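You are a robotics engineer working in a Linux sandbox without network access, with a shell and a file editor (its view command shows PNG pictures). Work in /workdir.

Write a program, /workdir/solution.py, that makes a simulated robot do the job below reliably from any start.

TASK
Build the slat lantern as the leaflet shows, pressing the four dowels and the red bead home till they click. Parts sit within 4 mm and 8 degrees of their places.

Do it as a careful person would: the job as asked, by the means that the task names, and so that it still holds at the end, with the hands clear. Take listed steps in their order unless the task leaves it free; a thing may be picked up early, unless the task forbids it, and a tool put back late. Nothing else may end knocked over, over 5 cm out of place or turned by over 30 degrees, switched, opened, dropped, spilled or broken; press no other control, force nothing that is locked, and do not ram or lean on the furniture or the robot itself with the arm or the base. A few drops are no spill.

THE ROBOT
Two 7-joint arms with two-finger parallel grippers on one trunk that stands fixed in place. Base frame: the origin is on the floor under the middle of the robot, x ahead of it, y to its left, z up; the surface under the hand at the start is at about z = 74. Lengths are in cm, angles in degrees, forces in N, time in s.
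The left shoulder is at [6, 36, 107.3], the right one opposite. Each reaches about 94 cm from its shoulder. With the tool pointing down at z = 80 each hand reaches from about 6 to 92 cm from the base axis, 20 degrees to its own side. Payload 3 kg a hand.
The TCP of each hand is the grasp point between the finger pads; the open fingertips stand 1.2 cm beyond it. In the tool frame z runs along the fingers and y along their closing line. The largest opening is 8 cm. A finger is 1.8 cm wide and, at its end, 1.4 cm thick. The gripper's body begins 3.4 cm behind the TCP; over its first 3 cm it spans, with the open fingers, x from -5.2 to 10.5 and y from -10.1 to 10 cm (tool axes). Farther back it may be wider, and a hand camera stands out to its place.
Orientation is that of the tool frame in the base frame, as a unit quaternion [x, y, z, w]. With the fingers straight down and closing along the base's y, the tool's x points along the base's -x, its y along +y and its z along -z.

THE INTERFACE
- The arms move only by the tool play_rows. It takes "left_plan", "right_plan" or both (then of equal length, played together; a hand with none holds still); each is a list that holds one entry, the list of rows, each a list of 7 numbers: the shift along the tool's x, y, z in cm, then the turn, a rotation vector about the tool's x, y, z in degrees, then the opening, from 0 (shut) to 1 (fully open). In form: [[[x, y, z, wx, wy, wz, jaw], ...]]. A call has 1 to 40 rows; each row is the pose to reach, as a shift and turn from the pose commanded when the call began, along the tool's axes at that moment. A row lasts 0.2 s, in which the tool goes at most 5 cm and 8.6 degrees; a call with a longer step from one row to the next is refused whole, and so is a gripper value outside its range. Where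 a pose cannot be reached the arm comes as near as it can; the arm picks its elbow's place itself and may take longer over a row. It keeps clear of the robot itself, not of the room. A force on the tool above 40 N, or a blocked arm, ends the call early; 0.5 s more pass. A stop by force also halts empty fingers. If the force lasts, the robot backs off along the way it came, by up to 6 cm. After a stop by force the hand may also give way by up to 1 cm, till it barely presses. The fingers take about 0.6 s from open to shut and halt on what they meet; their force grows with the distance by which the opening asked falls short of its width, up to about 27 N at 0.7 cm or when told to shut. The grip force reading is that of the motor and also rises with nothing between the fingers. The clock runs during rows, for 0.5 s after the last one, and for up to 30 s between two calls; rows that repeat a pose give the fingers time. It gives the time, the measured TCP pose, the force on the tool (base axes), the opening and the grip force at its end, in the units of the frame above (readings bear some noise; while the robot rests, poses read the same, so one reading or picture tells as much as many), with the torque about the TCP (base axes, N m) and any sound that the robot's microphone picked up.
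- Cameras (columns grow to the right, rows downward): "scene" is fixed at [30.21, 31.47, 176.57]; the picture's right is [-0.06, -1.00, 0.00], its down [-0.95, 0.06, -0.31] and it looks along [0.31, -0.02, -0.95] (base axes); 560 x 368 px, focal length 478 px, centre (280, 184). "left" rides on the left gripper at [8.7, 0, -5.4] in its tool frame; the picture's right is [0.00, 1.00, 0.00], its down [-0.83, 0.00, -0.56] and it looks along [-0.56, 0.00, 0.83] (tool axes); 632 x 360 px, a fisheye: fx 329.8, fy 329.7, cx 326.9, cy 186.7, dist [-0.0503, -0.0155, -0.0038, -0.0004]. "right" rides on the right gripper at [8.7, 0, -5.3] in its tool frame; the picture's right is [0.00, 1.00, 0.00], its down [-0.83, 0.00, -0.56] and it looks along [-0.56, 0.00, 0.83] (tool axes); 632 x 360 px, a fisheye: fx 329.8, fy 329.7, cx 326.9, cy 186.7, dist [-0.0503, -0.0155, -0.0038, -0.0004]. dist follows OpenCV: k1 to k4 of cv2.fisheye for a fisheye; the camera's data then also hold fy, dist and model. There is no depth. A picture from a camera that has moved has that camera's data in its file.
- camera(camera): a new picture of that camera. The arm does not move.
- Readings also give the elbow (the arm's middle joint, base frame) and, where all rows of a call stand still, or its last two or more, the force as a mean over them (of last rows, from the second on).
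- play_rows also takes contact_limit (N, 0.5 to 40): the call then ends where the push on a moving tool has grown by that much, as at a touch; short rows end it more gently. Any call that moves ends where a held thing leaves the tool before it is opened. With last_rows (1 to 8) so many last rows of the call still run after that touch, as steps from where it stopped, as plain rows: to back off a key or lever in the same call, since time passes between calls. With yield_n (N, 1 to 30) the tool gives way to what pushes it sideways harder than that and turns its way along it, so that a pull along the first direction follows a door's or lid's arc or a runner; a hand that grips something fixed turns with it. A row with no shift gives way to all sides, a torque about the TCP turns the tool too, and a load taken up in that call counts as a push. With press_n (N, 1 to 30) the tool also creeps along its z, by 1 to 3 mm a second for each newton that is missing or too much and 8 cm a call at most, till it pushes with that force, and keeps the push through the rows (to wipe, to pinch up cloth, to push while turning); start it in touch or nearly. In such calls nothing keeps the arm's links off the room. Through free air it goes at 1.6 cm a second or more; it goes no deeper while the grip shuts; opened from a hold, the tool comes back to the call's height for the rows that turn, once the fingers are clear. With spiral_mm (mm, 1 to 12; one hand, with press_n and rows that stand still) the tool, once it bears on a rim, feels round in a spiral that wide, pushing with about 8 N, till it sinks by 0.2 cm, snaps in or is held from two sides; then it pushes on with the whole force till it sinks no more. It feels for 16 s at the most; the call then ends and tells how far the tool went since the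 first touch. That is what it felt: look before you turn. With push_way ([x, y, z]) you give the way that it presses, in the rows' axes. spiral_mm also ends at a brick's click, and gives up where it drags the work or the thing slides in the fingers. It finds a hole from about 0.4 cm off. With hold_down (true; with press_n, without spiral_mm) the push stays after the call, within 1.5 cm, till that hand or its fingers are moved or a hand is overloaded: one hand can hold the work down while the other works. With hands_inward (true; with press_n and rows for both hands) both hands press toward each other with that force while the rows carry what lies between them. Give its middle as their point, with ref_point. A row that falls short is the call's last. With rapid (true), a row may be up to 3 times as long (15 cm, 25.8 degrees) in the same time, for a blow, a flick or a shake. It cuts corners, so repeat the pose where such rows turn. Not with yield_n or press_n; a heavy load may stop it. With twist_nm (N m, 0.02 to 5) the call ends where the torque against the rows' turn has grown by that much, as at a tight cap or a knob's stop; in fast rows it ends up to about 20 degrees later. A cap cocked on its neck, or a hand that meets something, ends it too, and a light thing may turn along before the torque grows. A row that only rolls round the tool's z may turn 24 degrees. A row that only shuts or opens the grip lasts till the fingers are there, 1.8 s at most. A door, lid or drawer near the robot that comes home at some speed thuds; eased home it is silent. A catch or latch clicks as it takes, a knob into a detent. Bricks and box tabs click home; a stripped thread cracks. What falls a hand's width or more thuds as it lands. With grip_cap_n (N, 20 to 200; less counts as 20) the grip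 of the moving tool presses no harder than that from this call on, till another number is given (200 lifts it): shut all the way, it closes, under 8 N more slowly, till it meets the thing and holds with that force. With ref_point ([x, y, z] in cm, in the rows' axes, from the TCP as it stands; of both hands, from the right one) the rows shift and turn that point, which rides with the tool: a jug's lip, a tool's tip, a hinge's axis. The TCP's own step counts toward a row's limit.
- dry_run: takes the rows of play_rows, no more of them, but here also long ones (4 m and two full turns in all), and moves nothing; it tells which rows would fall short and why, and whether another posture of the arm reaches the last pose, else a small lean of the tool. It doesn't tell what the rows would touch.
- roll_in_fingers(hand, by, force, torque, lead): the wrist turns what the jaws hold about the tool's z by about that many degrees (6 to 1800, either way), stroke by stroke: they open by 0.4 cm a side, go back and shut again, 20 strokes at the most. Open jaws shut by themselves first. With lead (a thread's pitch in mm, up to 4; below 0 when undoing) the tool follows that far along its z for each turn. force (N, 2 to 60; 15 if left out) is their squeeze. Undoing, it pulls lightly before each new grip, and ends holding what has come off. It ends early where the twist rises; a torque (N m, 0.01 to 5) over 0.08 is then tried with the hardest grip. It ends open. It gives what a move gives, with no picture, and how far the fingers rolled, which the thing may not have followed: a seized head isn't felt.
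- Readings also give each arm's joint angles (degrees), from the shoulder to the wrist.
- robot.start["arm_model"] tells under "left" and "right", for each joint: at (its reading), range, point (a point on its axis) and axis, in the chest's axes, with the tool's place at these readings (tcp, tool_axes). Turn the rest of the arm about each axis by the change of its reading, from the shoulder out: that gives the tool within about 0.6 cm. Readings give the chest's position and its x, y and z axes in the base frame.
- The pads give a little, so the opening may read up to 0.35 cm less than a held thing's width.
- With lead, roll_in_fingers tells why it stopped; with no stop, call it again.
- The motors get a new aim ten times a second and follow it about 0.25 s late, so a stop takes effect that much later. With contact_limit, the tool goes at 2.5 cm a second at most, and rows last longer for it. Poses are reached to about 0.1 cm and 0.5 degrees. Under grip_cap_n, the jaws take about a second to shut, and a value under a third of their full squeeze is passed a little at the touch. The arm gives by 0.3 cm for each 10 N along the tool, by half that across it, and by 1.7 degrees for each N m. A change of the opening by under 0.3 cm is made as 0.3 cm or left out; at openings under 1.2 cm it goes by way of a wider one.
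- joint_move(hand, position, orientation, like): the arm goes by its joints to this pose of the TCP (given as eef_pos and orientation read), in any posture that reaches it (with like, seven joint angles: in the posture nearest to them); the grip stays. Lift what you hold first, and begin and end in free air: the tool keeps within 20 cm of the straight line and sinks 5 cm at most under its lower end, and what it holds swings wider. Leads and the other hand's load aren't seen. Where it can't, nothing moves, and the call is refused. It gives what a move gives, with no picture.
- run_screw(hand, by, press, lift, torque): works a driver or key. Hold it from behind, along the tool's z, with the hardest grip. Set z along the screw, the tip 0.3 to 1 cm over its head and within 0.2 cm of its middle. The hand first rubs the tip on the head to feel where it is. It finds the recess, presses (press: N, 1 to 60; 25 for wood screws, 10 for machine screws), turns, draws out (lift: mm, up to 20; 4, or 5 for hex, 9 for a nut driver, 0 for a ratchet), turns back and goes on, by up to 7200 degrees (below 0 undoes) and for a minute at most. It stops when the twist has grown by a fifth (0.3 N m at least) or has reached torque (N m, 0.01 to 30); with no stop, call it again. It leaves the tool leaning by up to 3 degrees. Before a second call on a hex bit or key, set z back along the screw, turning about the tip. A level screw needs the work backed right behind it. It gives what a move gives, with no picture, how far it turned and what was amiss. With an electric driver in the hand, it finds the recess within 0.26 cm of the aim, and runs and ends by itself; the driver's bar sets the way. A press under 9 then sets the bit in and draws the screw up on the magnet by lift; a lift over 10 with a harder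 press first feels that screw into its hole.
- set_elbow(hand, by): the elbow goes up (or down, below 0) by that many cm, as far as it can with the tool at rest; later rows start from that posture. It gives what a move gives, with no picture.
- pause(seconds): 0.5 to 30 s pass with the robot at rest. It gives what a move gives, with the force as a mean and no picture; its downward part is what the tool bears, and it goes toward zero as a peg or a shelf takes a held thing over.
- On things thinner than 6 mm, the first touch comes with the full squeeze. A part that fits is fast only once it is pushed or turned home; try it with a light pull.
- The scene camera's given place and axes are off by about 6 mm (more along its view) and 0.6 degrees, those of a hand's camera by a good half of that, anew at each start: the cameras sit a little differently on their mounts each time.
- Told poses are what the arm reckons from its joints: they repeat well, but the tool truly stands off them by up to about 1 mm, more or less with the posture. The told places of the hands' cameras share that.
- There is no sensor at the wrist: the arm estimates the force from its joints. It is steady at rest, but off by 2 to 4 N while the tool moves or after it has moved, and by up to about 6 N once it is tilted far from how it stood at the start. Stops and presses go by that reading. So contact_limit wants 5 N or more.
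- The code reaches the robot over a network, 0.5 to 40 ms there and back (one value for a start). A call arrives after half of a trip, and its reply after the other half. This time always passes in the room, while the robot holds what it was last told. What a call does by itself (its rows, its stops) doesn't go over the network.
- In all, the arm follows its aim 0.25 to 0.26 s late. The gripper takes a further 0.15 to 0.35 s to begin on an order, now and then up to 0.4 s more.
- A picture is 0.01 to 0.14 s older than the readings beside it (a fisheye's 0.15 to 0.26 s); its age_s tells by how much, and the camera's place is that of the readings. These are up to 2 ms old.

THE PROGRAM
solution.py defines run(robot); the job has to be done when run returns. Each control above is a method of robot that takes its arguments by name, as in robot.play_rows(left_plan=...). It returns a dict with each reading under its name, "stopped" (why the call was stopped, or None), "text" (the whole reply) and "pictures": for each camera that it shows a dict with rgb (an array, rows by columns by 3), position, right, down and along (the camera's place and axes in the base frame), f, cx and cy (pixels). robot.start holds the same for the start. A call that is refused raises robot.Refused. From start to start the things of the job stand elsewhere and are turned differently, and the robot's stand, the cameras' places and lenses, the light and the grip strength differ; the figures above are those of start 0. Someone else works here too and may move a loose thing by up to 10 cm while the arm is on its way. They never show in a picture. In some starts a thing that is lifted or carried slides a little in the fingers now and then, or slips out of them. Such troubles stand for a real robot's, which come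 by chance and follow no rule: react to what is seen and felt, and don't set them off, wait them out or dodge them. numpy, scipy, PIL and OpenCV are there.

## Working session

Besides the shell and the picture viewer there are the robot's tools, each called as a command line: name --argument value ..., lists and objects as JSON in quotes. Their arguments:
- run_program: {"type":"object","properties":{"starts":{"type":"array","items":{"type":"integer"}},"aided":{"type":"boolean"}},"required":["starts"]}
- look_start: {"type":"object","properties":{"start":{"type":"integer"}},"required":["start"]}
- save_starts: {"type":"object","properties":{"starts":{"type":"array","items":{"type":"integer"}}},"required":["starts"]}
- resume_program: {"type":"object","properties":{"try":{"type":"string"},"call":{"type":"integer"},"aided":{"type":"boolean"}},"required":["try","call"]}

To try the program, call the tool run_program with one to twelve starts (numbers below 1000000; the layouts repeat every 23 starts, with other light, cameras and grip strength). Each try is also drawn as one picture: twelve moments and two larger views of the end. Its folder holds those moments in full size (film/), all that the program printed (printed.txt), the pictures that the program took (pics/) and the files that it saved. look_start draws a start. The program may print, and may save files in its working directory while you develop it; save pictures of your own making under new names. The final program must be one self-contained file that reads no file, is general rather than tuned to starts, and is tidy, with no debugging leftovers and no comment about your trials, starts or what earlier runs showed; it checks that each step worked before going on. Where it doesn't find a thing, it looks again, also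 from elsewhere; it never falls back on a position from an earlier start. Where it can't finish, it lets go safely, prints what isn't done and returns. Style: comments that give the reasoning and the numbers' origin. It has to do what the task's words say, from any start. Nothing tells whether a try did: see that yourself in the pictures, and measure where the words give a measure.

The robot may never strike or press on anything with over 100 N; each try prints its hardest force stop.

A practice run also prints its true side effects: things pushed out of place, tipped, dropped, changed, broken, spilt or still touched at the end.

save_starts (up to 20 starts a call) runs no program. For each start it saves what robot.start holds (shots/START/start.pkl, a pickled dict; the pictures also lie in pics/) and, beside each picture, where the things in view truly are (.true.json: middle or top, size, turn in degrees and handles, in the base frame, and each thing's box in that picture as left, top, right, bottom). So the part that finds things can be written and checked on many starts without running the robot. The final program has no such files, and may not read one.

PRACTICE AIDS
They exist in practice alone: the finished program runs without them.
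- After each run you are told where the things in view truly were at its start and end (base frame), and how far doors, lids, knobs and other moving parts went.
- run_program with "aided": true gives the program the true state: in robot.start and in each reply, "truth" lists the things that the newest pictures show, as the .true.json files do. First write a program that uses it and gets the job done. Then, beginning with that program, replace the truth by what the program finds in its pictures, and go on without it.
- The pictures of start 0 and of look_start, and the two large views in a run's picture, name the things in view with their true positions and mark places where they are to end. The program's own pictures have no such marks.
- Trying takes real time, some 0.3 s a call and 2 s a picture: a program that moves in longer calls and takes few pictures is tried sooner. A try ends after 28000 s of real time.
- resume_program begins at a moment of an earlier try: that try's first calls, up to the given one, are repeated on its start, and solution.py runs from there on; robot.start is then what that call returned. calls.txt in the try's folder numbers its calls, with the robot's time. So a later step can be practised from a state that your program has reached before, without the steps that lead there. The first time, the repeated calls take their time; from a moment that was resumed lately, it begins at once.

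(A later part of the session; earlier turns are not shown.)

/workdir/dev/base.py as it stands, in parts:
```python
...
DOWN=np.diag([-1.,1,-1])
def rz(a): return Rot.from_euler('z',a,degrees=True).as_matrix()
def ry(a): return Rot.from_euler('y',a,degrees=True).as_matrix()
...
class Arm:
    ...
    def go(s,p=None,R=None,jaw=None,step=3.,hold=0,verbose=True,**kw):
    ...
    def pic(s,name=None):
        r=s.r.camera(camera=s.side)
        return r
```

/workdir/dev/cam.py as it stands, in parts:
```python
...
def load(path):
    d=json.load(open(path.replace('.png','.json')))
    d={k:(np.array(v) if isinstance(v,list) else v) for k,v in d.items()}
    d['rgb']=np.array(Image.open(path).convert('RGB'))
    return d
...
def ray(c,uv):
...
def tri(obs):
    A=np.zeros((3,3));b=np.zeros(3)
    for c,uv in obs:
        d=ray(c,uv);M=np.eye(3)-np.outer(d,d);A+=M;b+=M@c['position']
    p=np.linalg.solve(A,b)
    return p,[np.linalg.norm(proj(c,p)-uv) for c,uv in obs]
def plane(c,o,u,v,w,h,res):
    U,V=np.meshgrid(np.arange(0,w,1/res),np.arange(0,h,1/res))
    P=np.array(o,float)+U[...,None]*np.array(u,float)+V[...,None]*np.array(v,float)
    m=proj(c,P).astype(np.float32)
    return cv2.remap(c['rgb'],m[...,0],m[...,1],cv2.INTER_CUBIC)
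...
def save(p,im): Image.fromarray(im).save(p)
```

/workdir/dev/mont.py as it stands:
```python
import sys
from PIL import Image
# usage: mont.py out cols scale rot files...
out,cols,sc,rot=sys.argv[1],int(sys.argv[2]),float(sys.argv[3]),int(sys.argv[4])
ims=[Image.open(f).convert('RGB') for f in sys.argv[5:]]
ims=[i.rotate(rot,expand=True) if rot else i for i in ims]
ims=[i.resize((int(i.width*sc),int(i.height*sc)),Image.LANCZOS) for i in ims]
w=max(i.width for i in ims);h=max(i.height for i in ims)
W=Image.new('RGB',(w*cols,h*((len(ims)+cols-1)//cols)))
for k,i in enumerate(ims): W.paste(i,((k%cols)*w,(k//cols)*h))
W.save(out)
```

View /workdir/v/a.png

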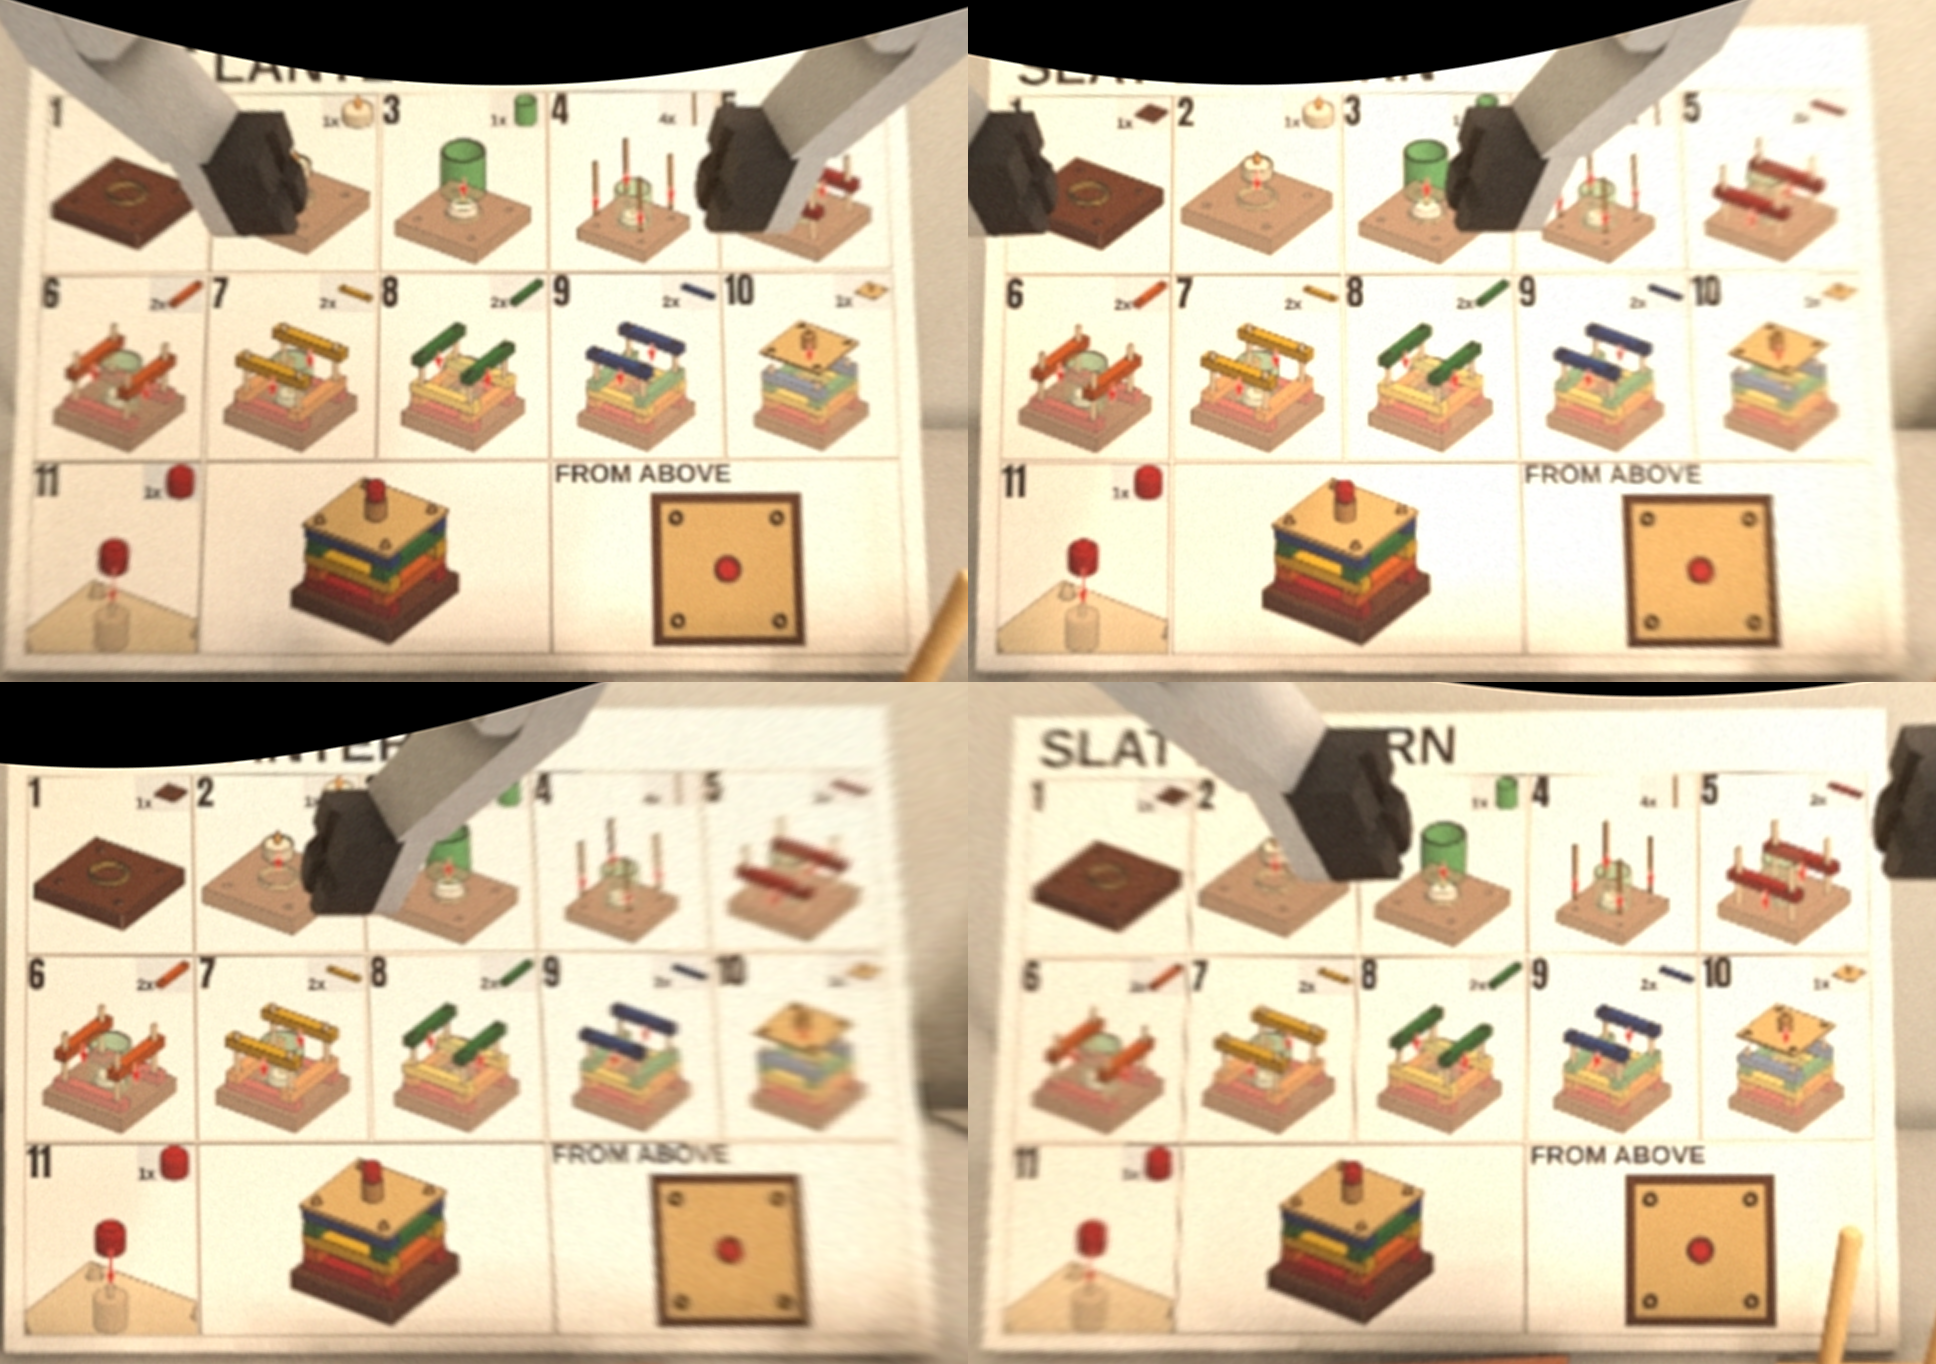

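```bash
cd /workdir; cat dev/base.py > solution.py; cat >> solution.py <<'E'
def lookat(arm,campos,target,up=(0,0,1)):
    a=np.array(target,float)-campos;a/=np.linalg.norm(a)
    r=np.cross(a,up);r/=np.linalg.norm(r)
    r=-r
    d=np.cross(a,r)
    C=np.array([[0,1,0],[-0.8273,0,-0.5617],[-0.5617,0,0.8273]])
    R=np.array([r,d,a]).T@C
    R=Rot.from_matrix(R).as_matrix()
    return np.array(campos)-R@np.array([8.65,0,-5.3]),R
def run(robot):
    L=Arm(robot,'left');R=Arm(robot,'right')
    R.go([50,-35,105],DOWN)
    L.go([55,25,105],DOWN)
    # wall
    for x in (50,65,80):
        L.go([x,30,100],rz(80)@ry(-15)@DOWN); L.pic()
    L.go([65,20,110],rz(80)@ry(-25)@DOWN); L.pic()
    L.go([50,15,110],rz(90)@ry(-25)@DOWN); L.pic()
    L.go([55,12,100],rz(0)@DOWN)
    p,Q=lookat(R,np.array([55,-22,108.]),[55,12,108])
    R.go([50,-25,110],rz(90)@DOWN)
    R.go(p,Q); R.pic()
    for a in (30,60,90,45,0,-45,-90):
        L.go([55,12,100],rz(a)@DOWN); R.pic()
    L.go(jaw=0,hold=5); R.pic(); L.pic()
    L.go([55,12,100],rz(0)@DOWN); R.pic()
    L.go([55,12,100],rz(90)@DOWN); R.pic()
    L.go([55,0,106],rz(90)@DOWN); R.pic()
    L.go(jaw=0.4,hold=5); R.pic(); L.pic()
    L.go([55,0,106],rz(0)@DOWN); R.pic()
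E
```

```text
(no output)
```

run_program --starts '[1]'

```text
start 1: the program ran to its end; ended at 51 s after 44 calls; force stops 0; side effects: none; picture: runs/005_start1/film.png
truly, at the start (base frame, cm): lantern base middle [74.5, 15.6, 75.5], turned -86.0 degrees; battery tea light middle [60.1, 4.6, 75.7], turned 14.0 degrees; cut bottle shade middle [68.5, 2.6, 77.3], turned -168.0 degrees; red slat middle [59.2, 12.4, 74.7], turned 7.0 degrees; red slat middle [79.1, 49.0, 74.7], turned 0.0 degrees; orange slat middle [61.5, 28.1, 74.7], turned 1.0 degrees; orange slat middle [74.5, 31.3, 74.7], turned 2.0 degrees; yellow slat middle [64.4, 47.0, 74.7], turned 8.0 degrees; yellow slat middle [74.8, 38.9, 74.7], turned 0.0 degrees; green slat middle [61.8, 37.5, 74.7], turned 5.0 degrees; green slat middle [78.7, 44.9, 74.7], turned -2.0 degrees; blue slat middle [61.1, 33.0, 74.7], turned 2.0 degrees; blue slat middle [75.1, 26.3, 74.7], turned -4.0 degrees; lantern roof middle [62.5, -12.8, 75.8], turned -60.0 degrees; dowel middle [79.5, -0.5, 79.5], turned -180.0 degrees; dowel middle [79.5, -4.5, 79.5], turned -180.0 degrees
truly, at the end (base frame, cm): lantern base middle [74.5, 15.6, 75.5], turned -86.0 degrees; battery tea light middle [60.1, 4.6, 75.7], turned 14.0 degrees; cut bottle shade middle [68.5, 2.6, 77.3], turned -168.0 degrees; red slat middle [59.2, 12.4, 74.7], turned 7.0 degrees; red slat middle [79.1, 49.0, 74.7], turned 0.0 degrees; orange slat middle [61.5, 28.1, 74.7], turned 1.0 degrees; orange slat middle [74.5, 31.3, 74.7], turned 2.0 degrees; yellow slat middle [64.4, 47.0, 74.7], turned 8.0 degrees; yellow slat middle [74.8, 38.9, 74.7], turned 0.0 degrees; green slat middle [61.8, 37.5, 74.7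], turned 5.0 degrees; green slat middle [78.7, 44.9, 74.7], turned -2.0 degrees; blue slat middle [61.1, 33.0, 74.7], turned 2.0 degrees; blue slat middle [75.1, 26.3, 74.7], turned -4.0 degrees; lantern roof middle [62.5, -12.8, 75.8], turned -60.0 degrees; dowel middle [79.5, -0.5, 79.5], turned -180.0 degrees; dowel middle [79.5, -4.5, 79.5], turned -180.0 degrees
0, -12.8, 65.4, -65.6]
right go [ 55.    -12.756 112.179] err [-0.04   0.006  0.041] [-0.157  0.143  0.076] F [-0.8, 1.3, -1.0] w 8.02 0.2 stop None t 23.3 q [79.7, -16.8, -63.4, 129.6, 50.6, 52.9, -104.9]
left go [ 55.  12. 100.] err [ 0.05  0.05 -0.04] [0.111 0.03  0.128] F [-0.8, 1.0, 1.9] w 8.02 0.1 stop None t 25.6 q [139.8, -11.4, -112.0, 123.9, -13.4, 52.6, 65.7]
left go [ 55.  12. 100.] err [ 0.01  0.04 -0.01] [0.099 0.057 0.257] F [-1.3, -0.1, 1.3] w 8.02 0.1 stop None t 27.0 q [143.9, -9.5, -116.5, 124.0, -10.8, 52.2, 94.1]
left go [ 55.  12. 100.] err [-0.06  0.08  0.08] [-0.486  0.162 -0.162] F [0.1, 1.1, 1.7] w 8.02 0.0 stop None t 28.6 q [163.2, -5.6, -136.7, 124.5, -4.2, 51.4, 118.7]
left go [ 55.  12. 100.] err [0.03 0.09 0.01] [ 0.044 -0.106 -0.227] F [-0.2, 0.8, 2.3] w 8.02 0.0 stop None t 30.4 q [140.2, -10.9, -112.6, 124.0, -12.8, 52.5, 79.9]
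left go [ 55.  12. 100.] err [-0.03 -0.01  0.04] [ 0.    -0.115  0.   ] F [-1.2, 1.2, 1.4] w 8.02 0.0 stop None t 32.1 q [133.1, -16.0, -104.3, 123.7, -19.4, 53.7, 39.9]
left go [ 55.  12. 100.] err [ 0.01 -0.01  0.03] [-0.044 -0.106 -0.028] F [-0.7, -0.2, 1.5] w 8.02 0.1 stop None t 33.9 q [128.5, -24.8, -97.9, 122.9, -29.8, 57.0, 2.0]
left go [ 55.  12. 100.] err [-0.07 -0.18  0.14] [ 0.081 -0.081  6.486] F [-0.3, 1.1, 0.9] w 8.02 0.2 stop stopped in row 6 (left hand): the arm was blocked (forearm on something outside); the commanded pose is now the measured one t 36.6 q [127.6, -29.8, -95.5, 122.3, -35.1, 59.7, -32.7]
left go [ 54.93  11.82 100.14] err [0. 0. 0.] [0. 0. 0.] F [-0.3, 1.0, 1.0] w 0.0 32.4 stop None t 39.1 q [127.6, -29.8, -95.4, 122.3, -35.1, 59.7, -32.7]
left go [ 55.  12. 100.] err [0.04 0.01 0.03] [0.    0.115 0.229] F [-1.4, 1.6, 1.4] w 0.0 32.6 stop None t 42.0 q [135.2, -14.5, -106.9, 123.6, -17.2, 53.5, 38.4]
left go [ 55.  12. 100.] err [-0.08  0.09  0.04] [-0.729  0.081 -0.081] F [-0.1, 0.4, 1.5] w 0.0 32.8 stop None t 45.3 q [163.3, -5.5, -136.9, 124.6, -3.9, 51.2, 118.7]
left go [ 55.   0. 106.] err [-0.07 12.15 -5.96] [-0.567  0.081 -0.162] F [-0.4, 0.6, 1.0] w 0.0 32.3 stop None t 46.0 q [163.2, -5.4, -136.8, 124.7, -4.0, 51.2, 118.6]
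left go [ 55.   0. 106.] err [-0.07 12.15 -5.96] [-0.567  0.081 -0.162] F [-0.4, 0.6, 1.0] w 3.19 0.1 stop None t 48.2 q [163.2, -5.4, -136.8, 124.7, -4.0, 51.2, 118.6]
left go [ 55.   0. 106.] err [-0.04 12.18 -5.94] [-0.458  0.229 -0.688] F [-1.6, 0.4, 1.3] w 3.19 0.1 stop None t 51.2 q [132.6, -15.4, -104.4, 124.0, -18.0, 53.5, 38.0]
```

```bash
cd /workdir; head -12 runs/005_start1/printed.txt; ls runs/005_start1/pics; python3 dev/mont.py v/a.png 3 1 180 runs/005_start1/pics/0[0-9][1-9]*left.png runs/005_start1/pics/0[1-9]0*left.png;  python3 dev/mont.py v/b.png 3 1 180 runs/005_start1/pics/0[1-9]*right.png
```

```text
right go [ 50. -35. 105.] err [ 0.   -0.03 -0.02] [0.115 0.    0.115] F [0.2, 1.3, -1.6] w 8.02 0.0 stop None t 2.4 q [31.5, -19.6, -28.9, 140.3, -10.9, 57.4, 9.8]
left go [ 55.  25. 105.] err [-0.04 -0.01  0.  ] [0.115 0.115 0.   ] F [-1.0, 1.7, 1.6] w 8.02 0.1 stop None t 4.1 q [0.6, -6.5, 11.8, 129.2, 1.5, 57.3, 11.6]
left go [ 50.  30. 100.] err [0.01 0.03 0.04] [ 0.164 -0.041  0.261] F [0.0, -0.2, 1.3] w 8.02 0.0 stop None t 6.8 q [-9.3, -12.5, 21.3, 143.5, -14.1, 49.6, 101.1]
left go [ 65.  30. 100.] err [-0.02  0.02  0.04] [0.119 0.237 0.044] F [-2.0, 0.0, 0.4] w 8.02 0.0 stop None t 8.4 q [-9.7, 13.0, 20.3, 113.7, -23.6, 56.8, 103.7]
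left go [ 80.  30. 100.] err [-0.07 -0.05  0.04] [0.192 0.15  0.035] F [-2.4, 0.6, 1.0] w 8.02 0.0 stop None t 9.9 q [-2.7, 40.6, 16.1, 71.2, -27.0, 71.6, 98.9]
left go [ 65.  20. 110.] err [-0.03  0.05 -0.04] [ 0.098  0.057 -0.042] F [-0.9, -0.2, 0.0] w 8.02 0.0 stop None t 11.9 q [3.2, 13.7, 21.4, 98.1, -30.0, 77.7, 113.0]
left go [ 50.  15. 110.] err [0.07 0.05 0.  ] [-0.013  0.053 -0.237] F [-1.6, 0.6, -0.5] w 8.02 0.0 stop None t 15.5 q [130.5, 20.4, -104.0, 118.7, -3.2, 76.9, 114.5]
left go [ 55.  12. 100.] err [ 0.04  0.02 -0.1 ] [ 0.115  0.    -0.229] F [-0.9, 0.5, 2.4] w 8.02 0.0 stop None t 18.4 q [136.4, -13.5, -108.3, 123.8, -16.3, 53.0, 37.4]
right go [ 50. -25. 110.] err [-0.02  0.05  0.05] [-0.162 -0.162  0.162] F [1.5, 0.3, -0.6] w 8.02 0.0 stop None t 21.4 q [50.6, -21.3, -33.3, 133.0, -12.8, 65.4, -65.6]
right go [ 55.    -12.756 112.179] err [-0.04   0.006  0.041] [-0.157  0.143  0.076] F [-0.8, 1.3, -1.0] w 8.02 0.2 stop None t 23.3 q [79.7, -16.8, -63.4, 129.6, 50.6, 52.9, -104.9]
left go [ 55.  12. 100.] err [ 0.05  0.05 -0.04] [0.111 0.03  0.128] F [-0.8, 1.0, 1.9] w 8.02 0.1 stop None t 25.6 q [139.8, -11.4, -112.0, 123.9, -13.4, 52.6, 65.7]
left go [ 55.  12. 100.] err [ 0.01  0.04 -0.01] [0.099 0.057 0.257] F [-1.3, -0.1, 1.3] w 8.02 0.1 stop None t 27.0 q [143.9, -9.5, -116.5, 124.0, -10.8, 52.2, 94.1]
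000_left.json
000_left.png
000_right.json
000_right.png
000_scene.json
000_scene.png
005_left.json
005_left.png
007_left.json
007_left.png
009_left.json
009_left.png
012_left.json
012_left.png
014_left.json
014_left.png
019_right.json
019_right.png
022_right.json
022_right.png
024_right.json
024_right.png
026_right.json
026_right.png
028_right.json
028_right.png
031_right.json
031_right.png
033_right.json
033_right.png
035_right.json
035_right.png
038_right.json
038_right.png
039_left.json
039_left.png
041_right.json
041_right.png
044_right.json
044_right.png
046_right.json
046_right.png
048_right.json
048_right.png
049_left.json
049_left.png
052_right.json
052_right.pngTraceback (most recent call last):
  File "/workdir/dev/mont.py", line 5, in <module>
    ims=[Image.open(f).convert('RGB') for f in sys.argv[5:]]
         ~~~~~~~~~~^^^
    fp = builtins.open(filename, "rb")
FileNotFoundError: [Errno 2] No such file or directory: 'runs/005_start1/pics/0[1-9]0*left.png'
```

View /workdir/v/a.png

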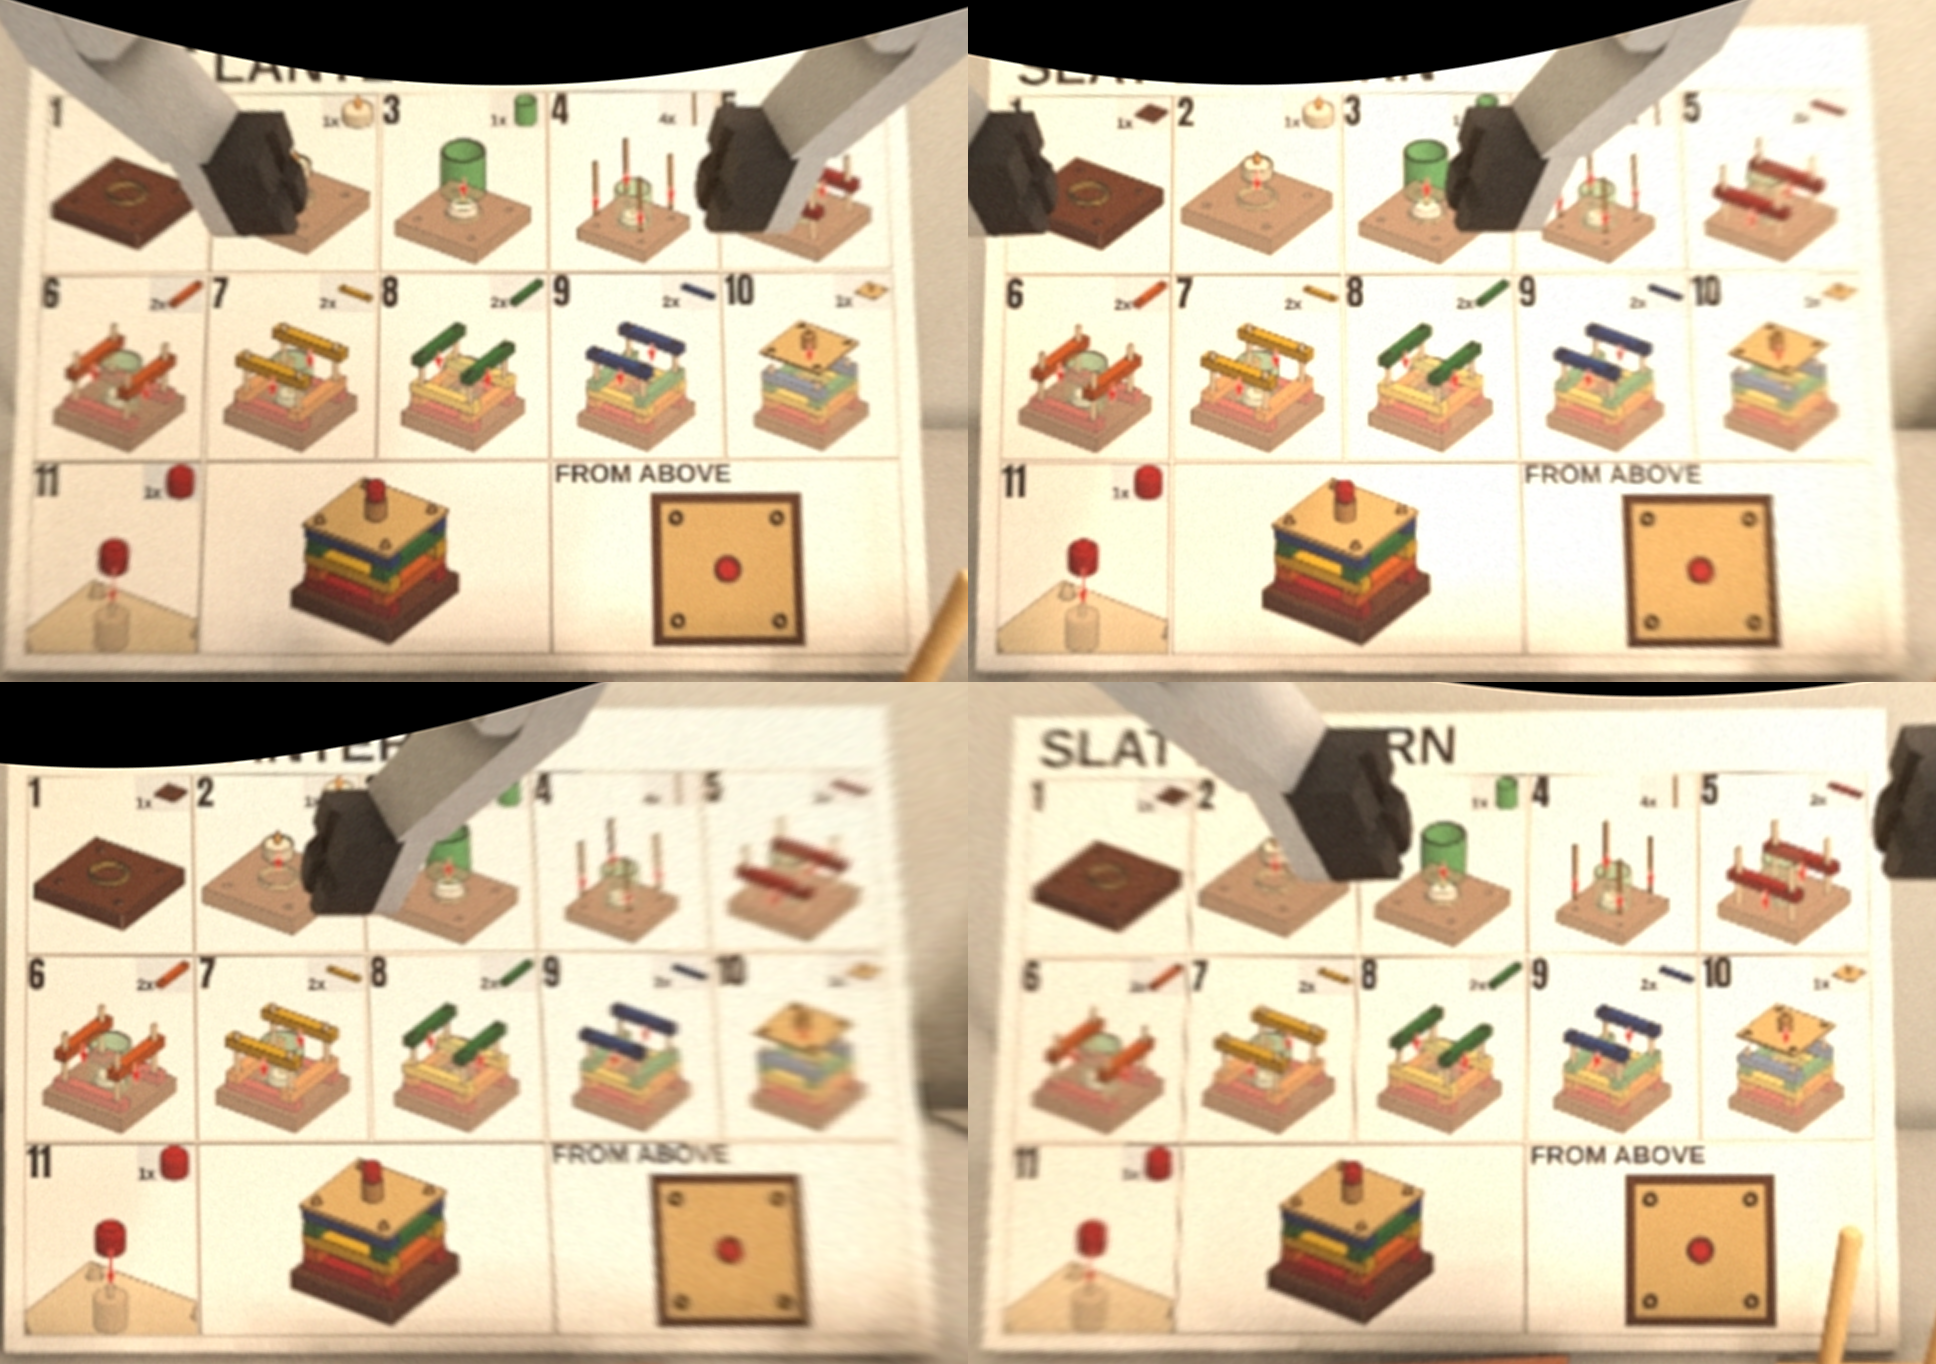

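View /workdir/v/b.png

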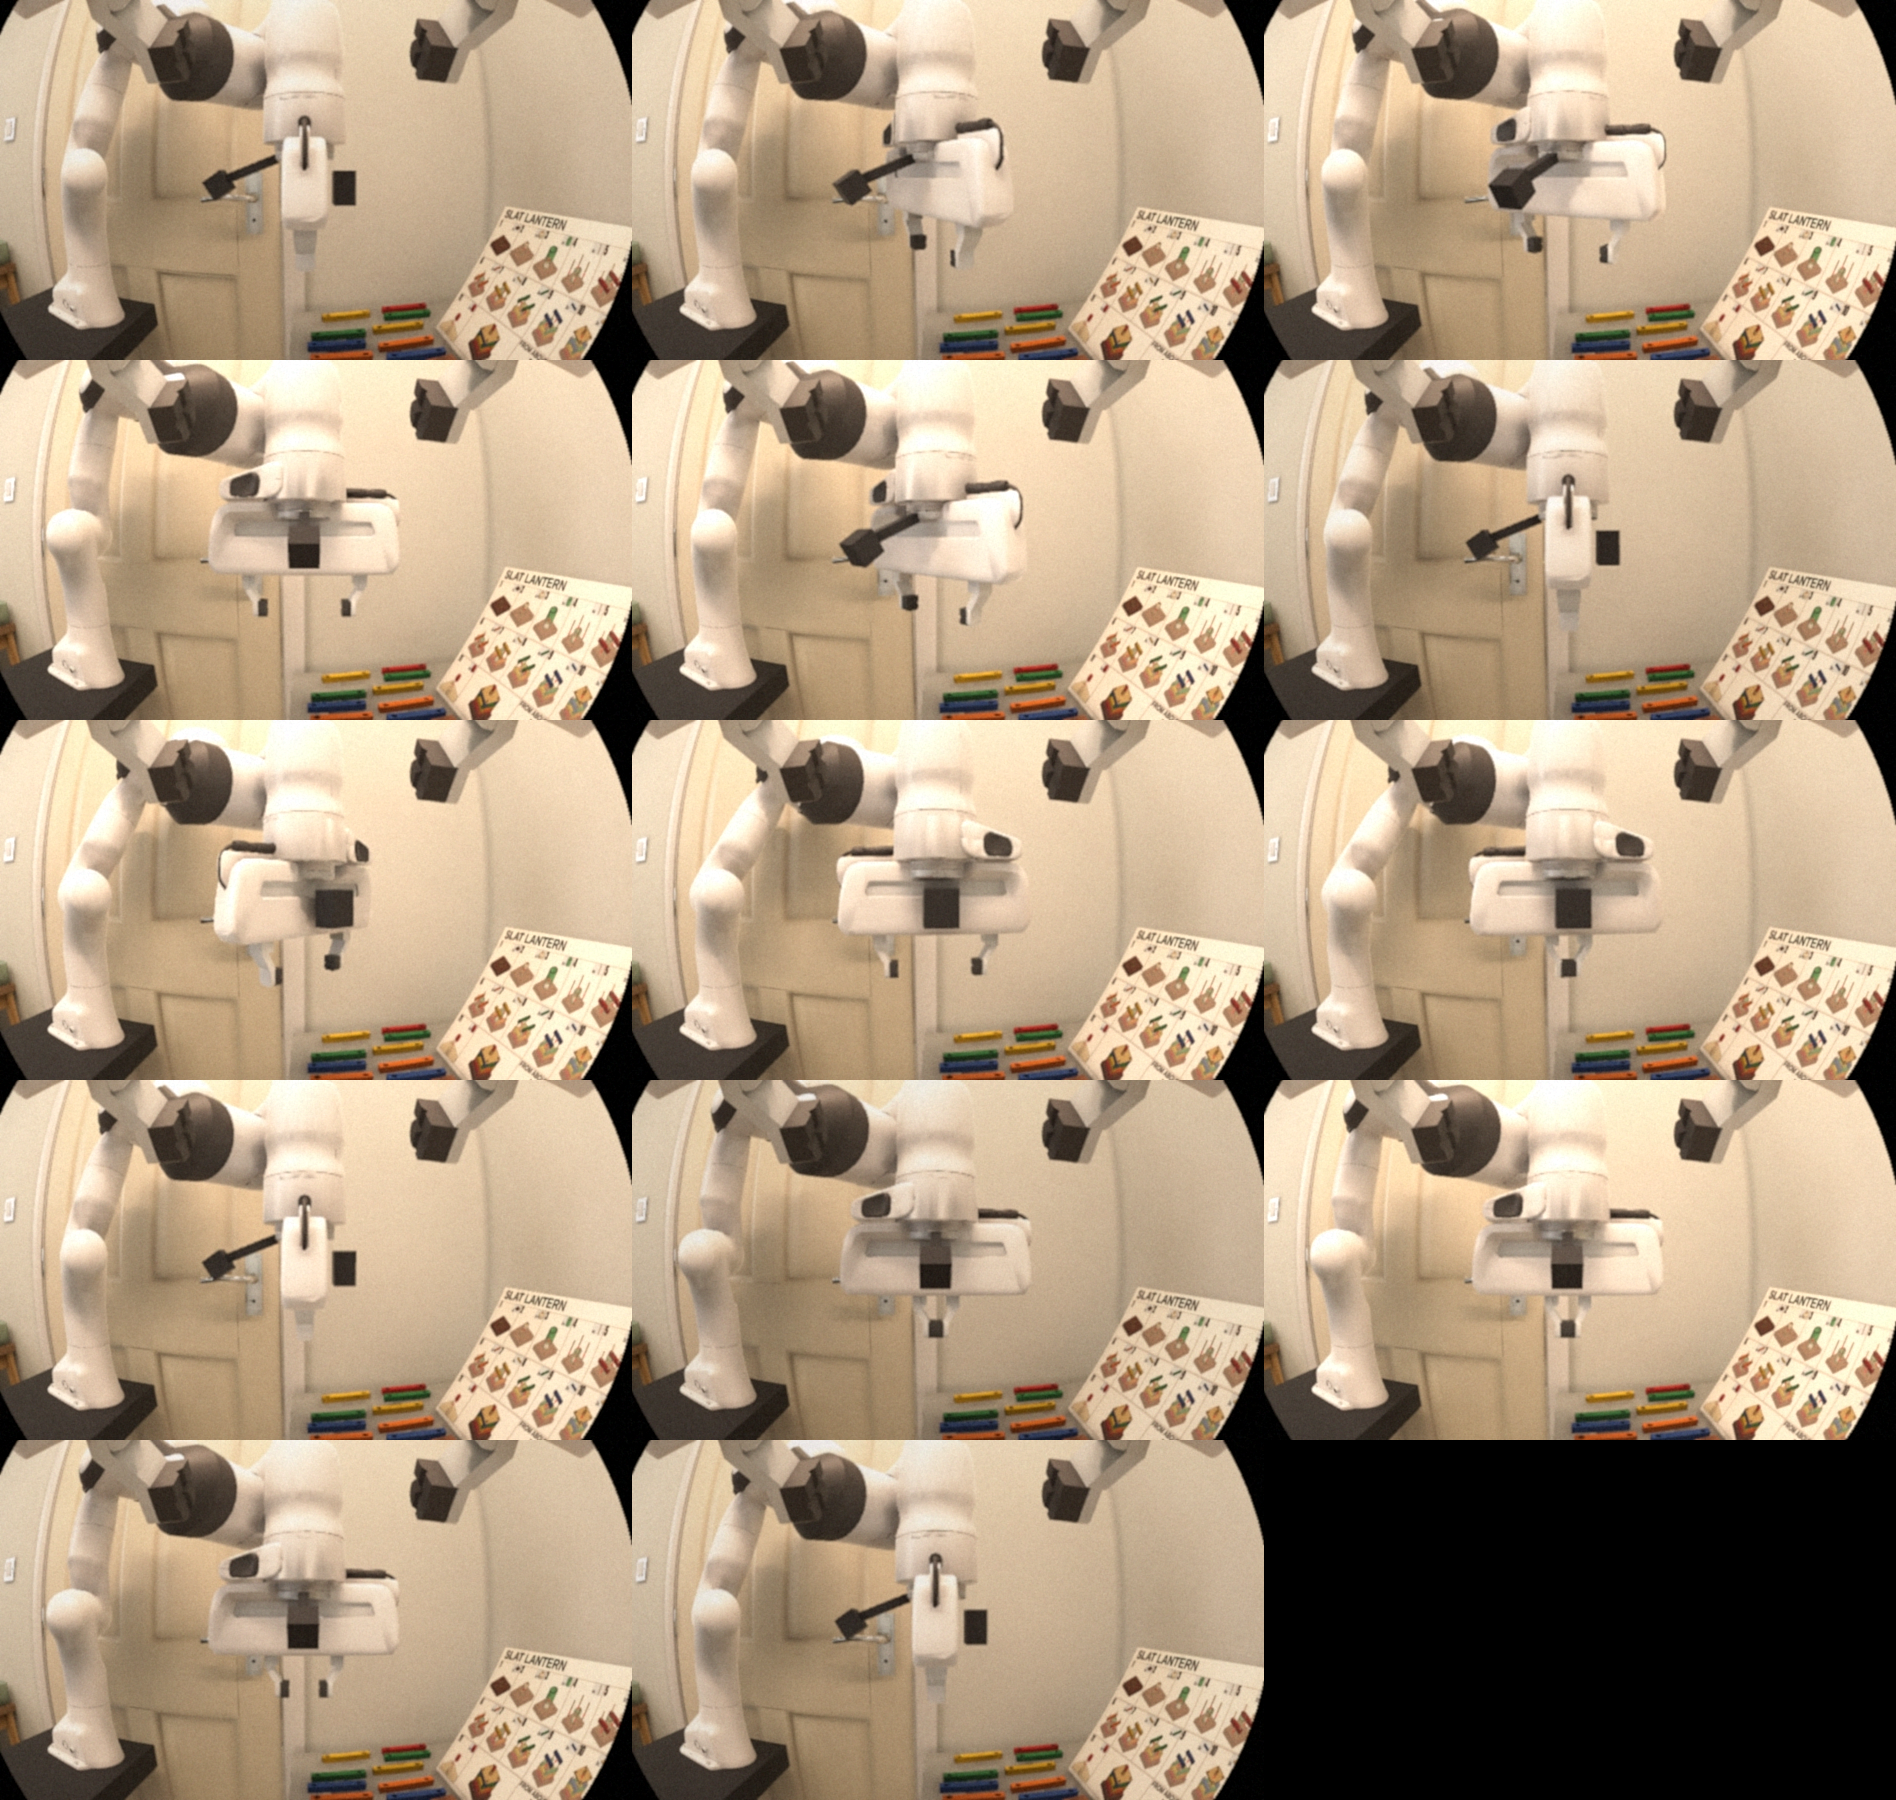

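```bash
cd /workdir; python3 - <<'E'
import sys; sys.path.insert(0,'dev')
from cam import *
# render wall plane y=W from several views & compare
names=['runs/005_start1/pics/%s_left.png'%n for n in ['005','007','009','012','014']]+['runs/005_start1/pics/019_right.png']
ims=[load(n)['rgb'][::-1,::-1] for n in names]
save('v/a.png',np.vstack([np.hstack(ims[:3]),np.hstack(ims[3:])]))
E
```

```text
(no output)
```

View /workdir/v/a.png

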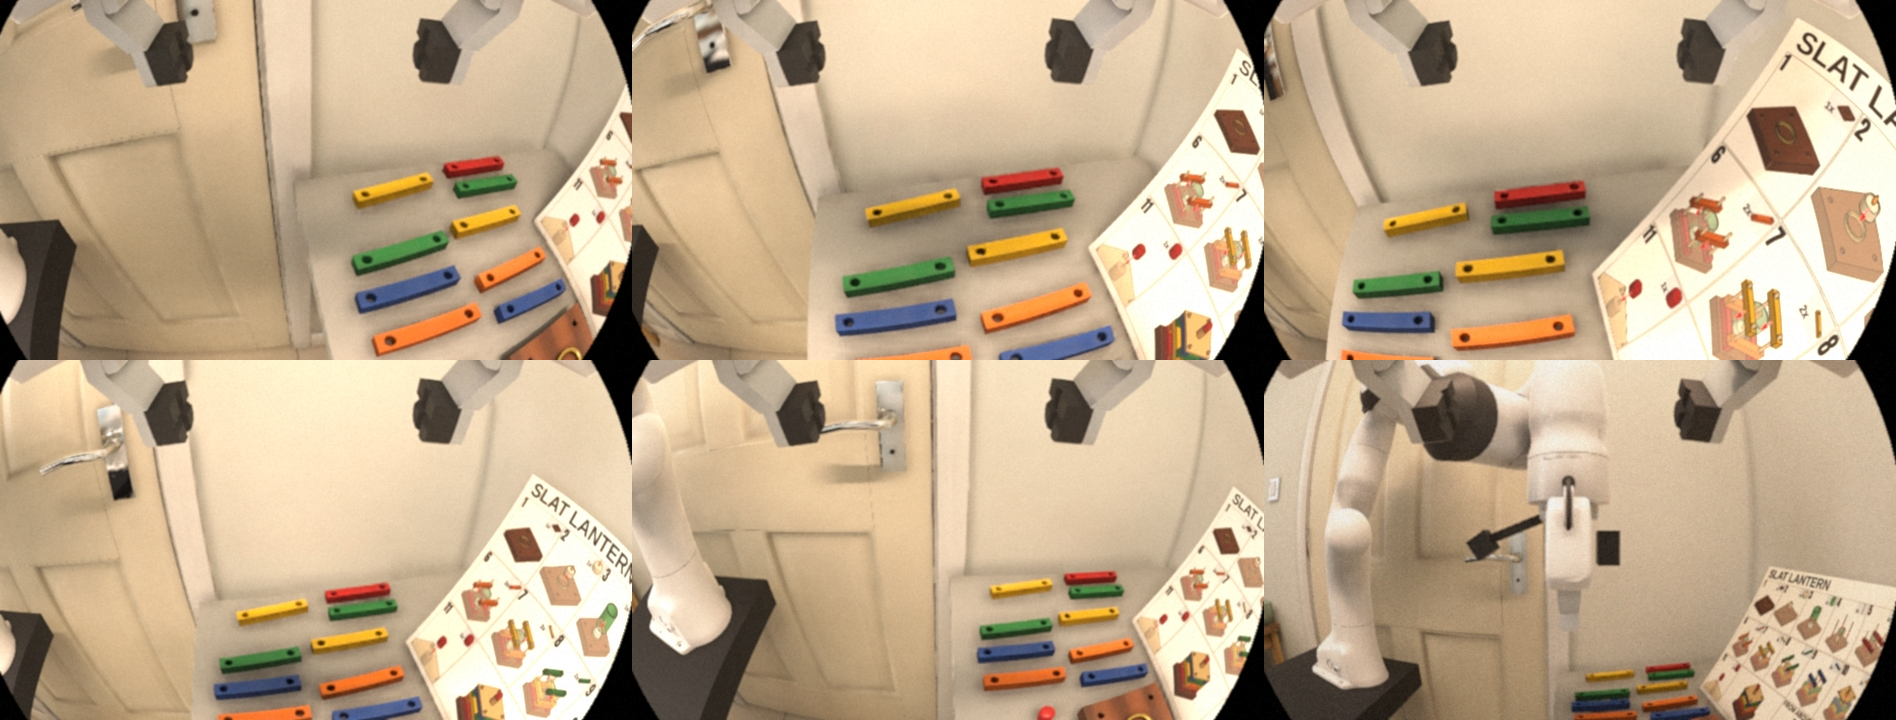

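```bash
cd /workdir; python3 - <<'E'
import sys; sys.path.insert(0,'dev')
from cam import *
C=[load('runs/005_start1/pics/%s_left.png'%n) for n in ['005','007','009','012','014']]+[load('runs/005_start1/pics/019_right.png')]
def px(k,u,v): return (631-(u-632*(k%3)),359-(v-360*(k//3)))
def vline(obs):
    A=np.zeros((2,2));b=np.zeros(2)
    for k,u,v in obs:
        d=ray(C[k],px(k,u,v))[:2];d/=np.linalg.norm(d);M=np.eye(2)-np.outer(d,d);A+=M;b+=M@C[k]['position'][:2]
    return np.linalg.solve(A,b)
print('frame right',vline([(0,311,100),(1,822,120),(2,1348,150),(3,198,520),(4,968,470)]))
print('frame left',vline([(0,270,100),(1,788,130),(2,1325,150),(3,168,510),(4,937,470)]))
print('corner',vline([(0,575,90),(1,1170,70),(3,492,470),(4,1196,460),(5,1752,490)]))
print('keyhole',tri([(C[k],px(k,u,v)) for k,u,v in [(0,197,12),(1,712,45),(3,120,480),(4,892,452),(5,1518,579)]]))
print('handle tip',tri([(C[k],px(k,u,v)) for k,u,v in [(3,40,471),(5,1466,561)]]))
print('handle root',tri([(C[k],px(k,u,v)) for k,u,v in [(3,110,447),(4,885,424)]]))
print('table corner',tri([(C[k],px(k,u,v)) for k,u,v in [(0,296,181),(1,817,196),(2,1358,205),(3,197,603),(4,950,576)]]))
print('leaf bl',tri([(C[k],px(k,u,v)) for k,u,v in [(0,535,217),(1,1089,246),(2,1592,274),(3,405,640),(4,1132,627)]]))
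print('leaf tl',tri([(C[k],px(k,u,v)) for k,u,v in [(1,1238,50),(2,1797,18),(3,532,475),(4,1233,487)]]))
# hand shape
out=[]
for n,u in [('019',(1,0,0)),('026',(1,0,0))]:
    c=load(f'runs/005_start1/pics/{n}_right.png')
    im=plane(c,[55-14,12,122],[1,0,0],[0,0,-1],28,26,30)
    for k in range(-14,15,2): cv2.line(im,((k+14)*30,0),((k+14)*30,2000),(0,200,255),1);cv2.putText(im,str(k),((k+14)*30+2,12),0,.4,(0,0,255))
    for k in range(-4,23,2): cv2.line(im,(0,(22-k)*30),(2000,(22-k)*30),(0,200,255),1);cv2.putText(im,str(k),(0,(22-k)*30-2),0,.4,(0,0,255))
    out.append(im)
save('v/a.png',np.hstack(out))
E
```

```text
frame right [55.103 53.343]
frame left [50.377 54.23 ]
corner [101.738  50.458]
keyhole (array([43.139, 54.958, 96.296]), [np.float64(0.8021281515258696), np.float64(2.4316800392640703), np.float64(0.8692745032942062), np.float64(0.9641912072382438), np.float64(2.1344339151261833)])
handle tip (array([ 31.833,  49.157, 101.641]), [np.float64(1.19872329012863), np.float64(0.8517977477367931)])
handle root (array([ 42.314,  55.252, 101.139]), [np.float64(2.2303284040106623), np.float64(2.1197462083982517)])
table corner (array([52.602, 52.166, 73.709]), [np.float64(1.7209034678240045), np.float64(1.155277132193511), np.float64(1.5697164129137657), np.float64(3.4421053820025875), np.float64(0.9187008925311876)])
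leaf bl (array([83.647, 37.276, 74.276]), [np.float64(6.001131657353197), np.float64(2.6067676120002514), np.float64(0.2520924349331537), np.float64(3.6682738743082393), np.float64(6.711410698338883)])
leaf tl (array([ 96.898,  36.112, 100.721]), [np.float64(0.12281897380549973), np.float64(1.4706980319987828), np.float64(1.2170728776485387), np.float64(0.7396917648483943)])
```

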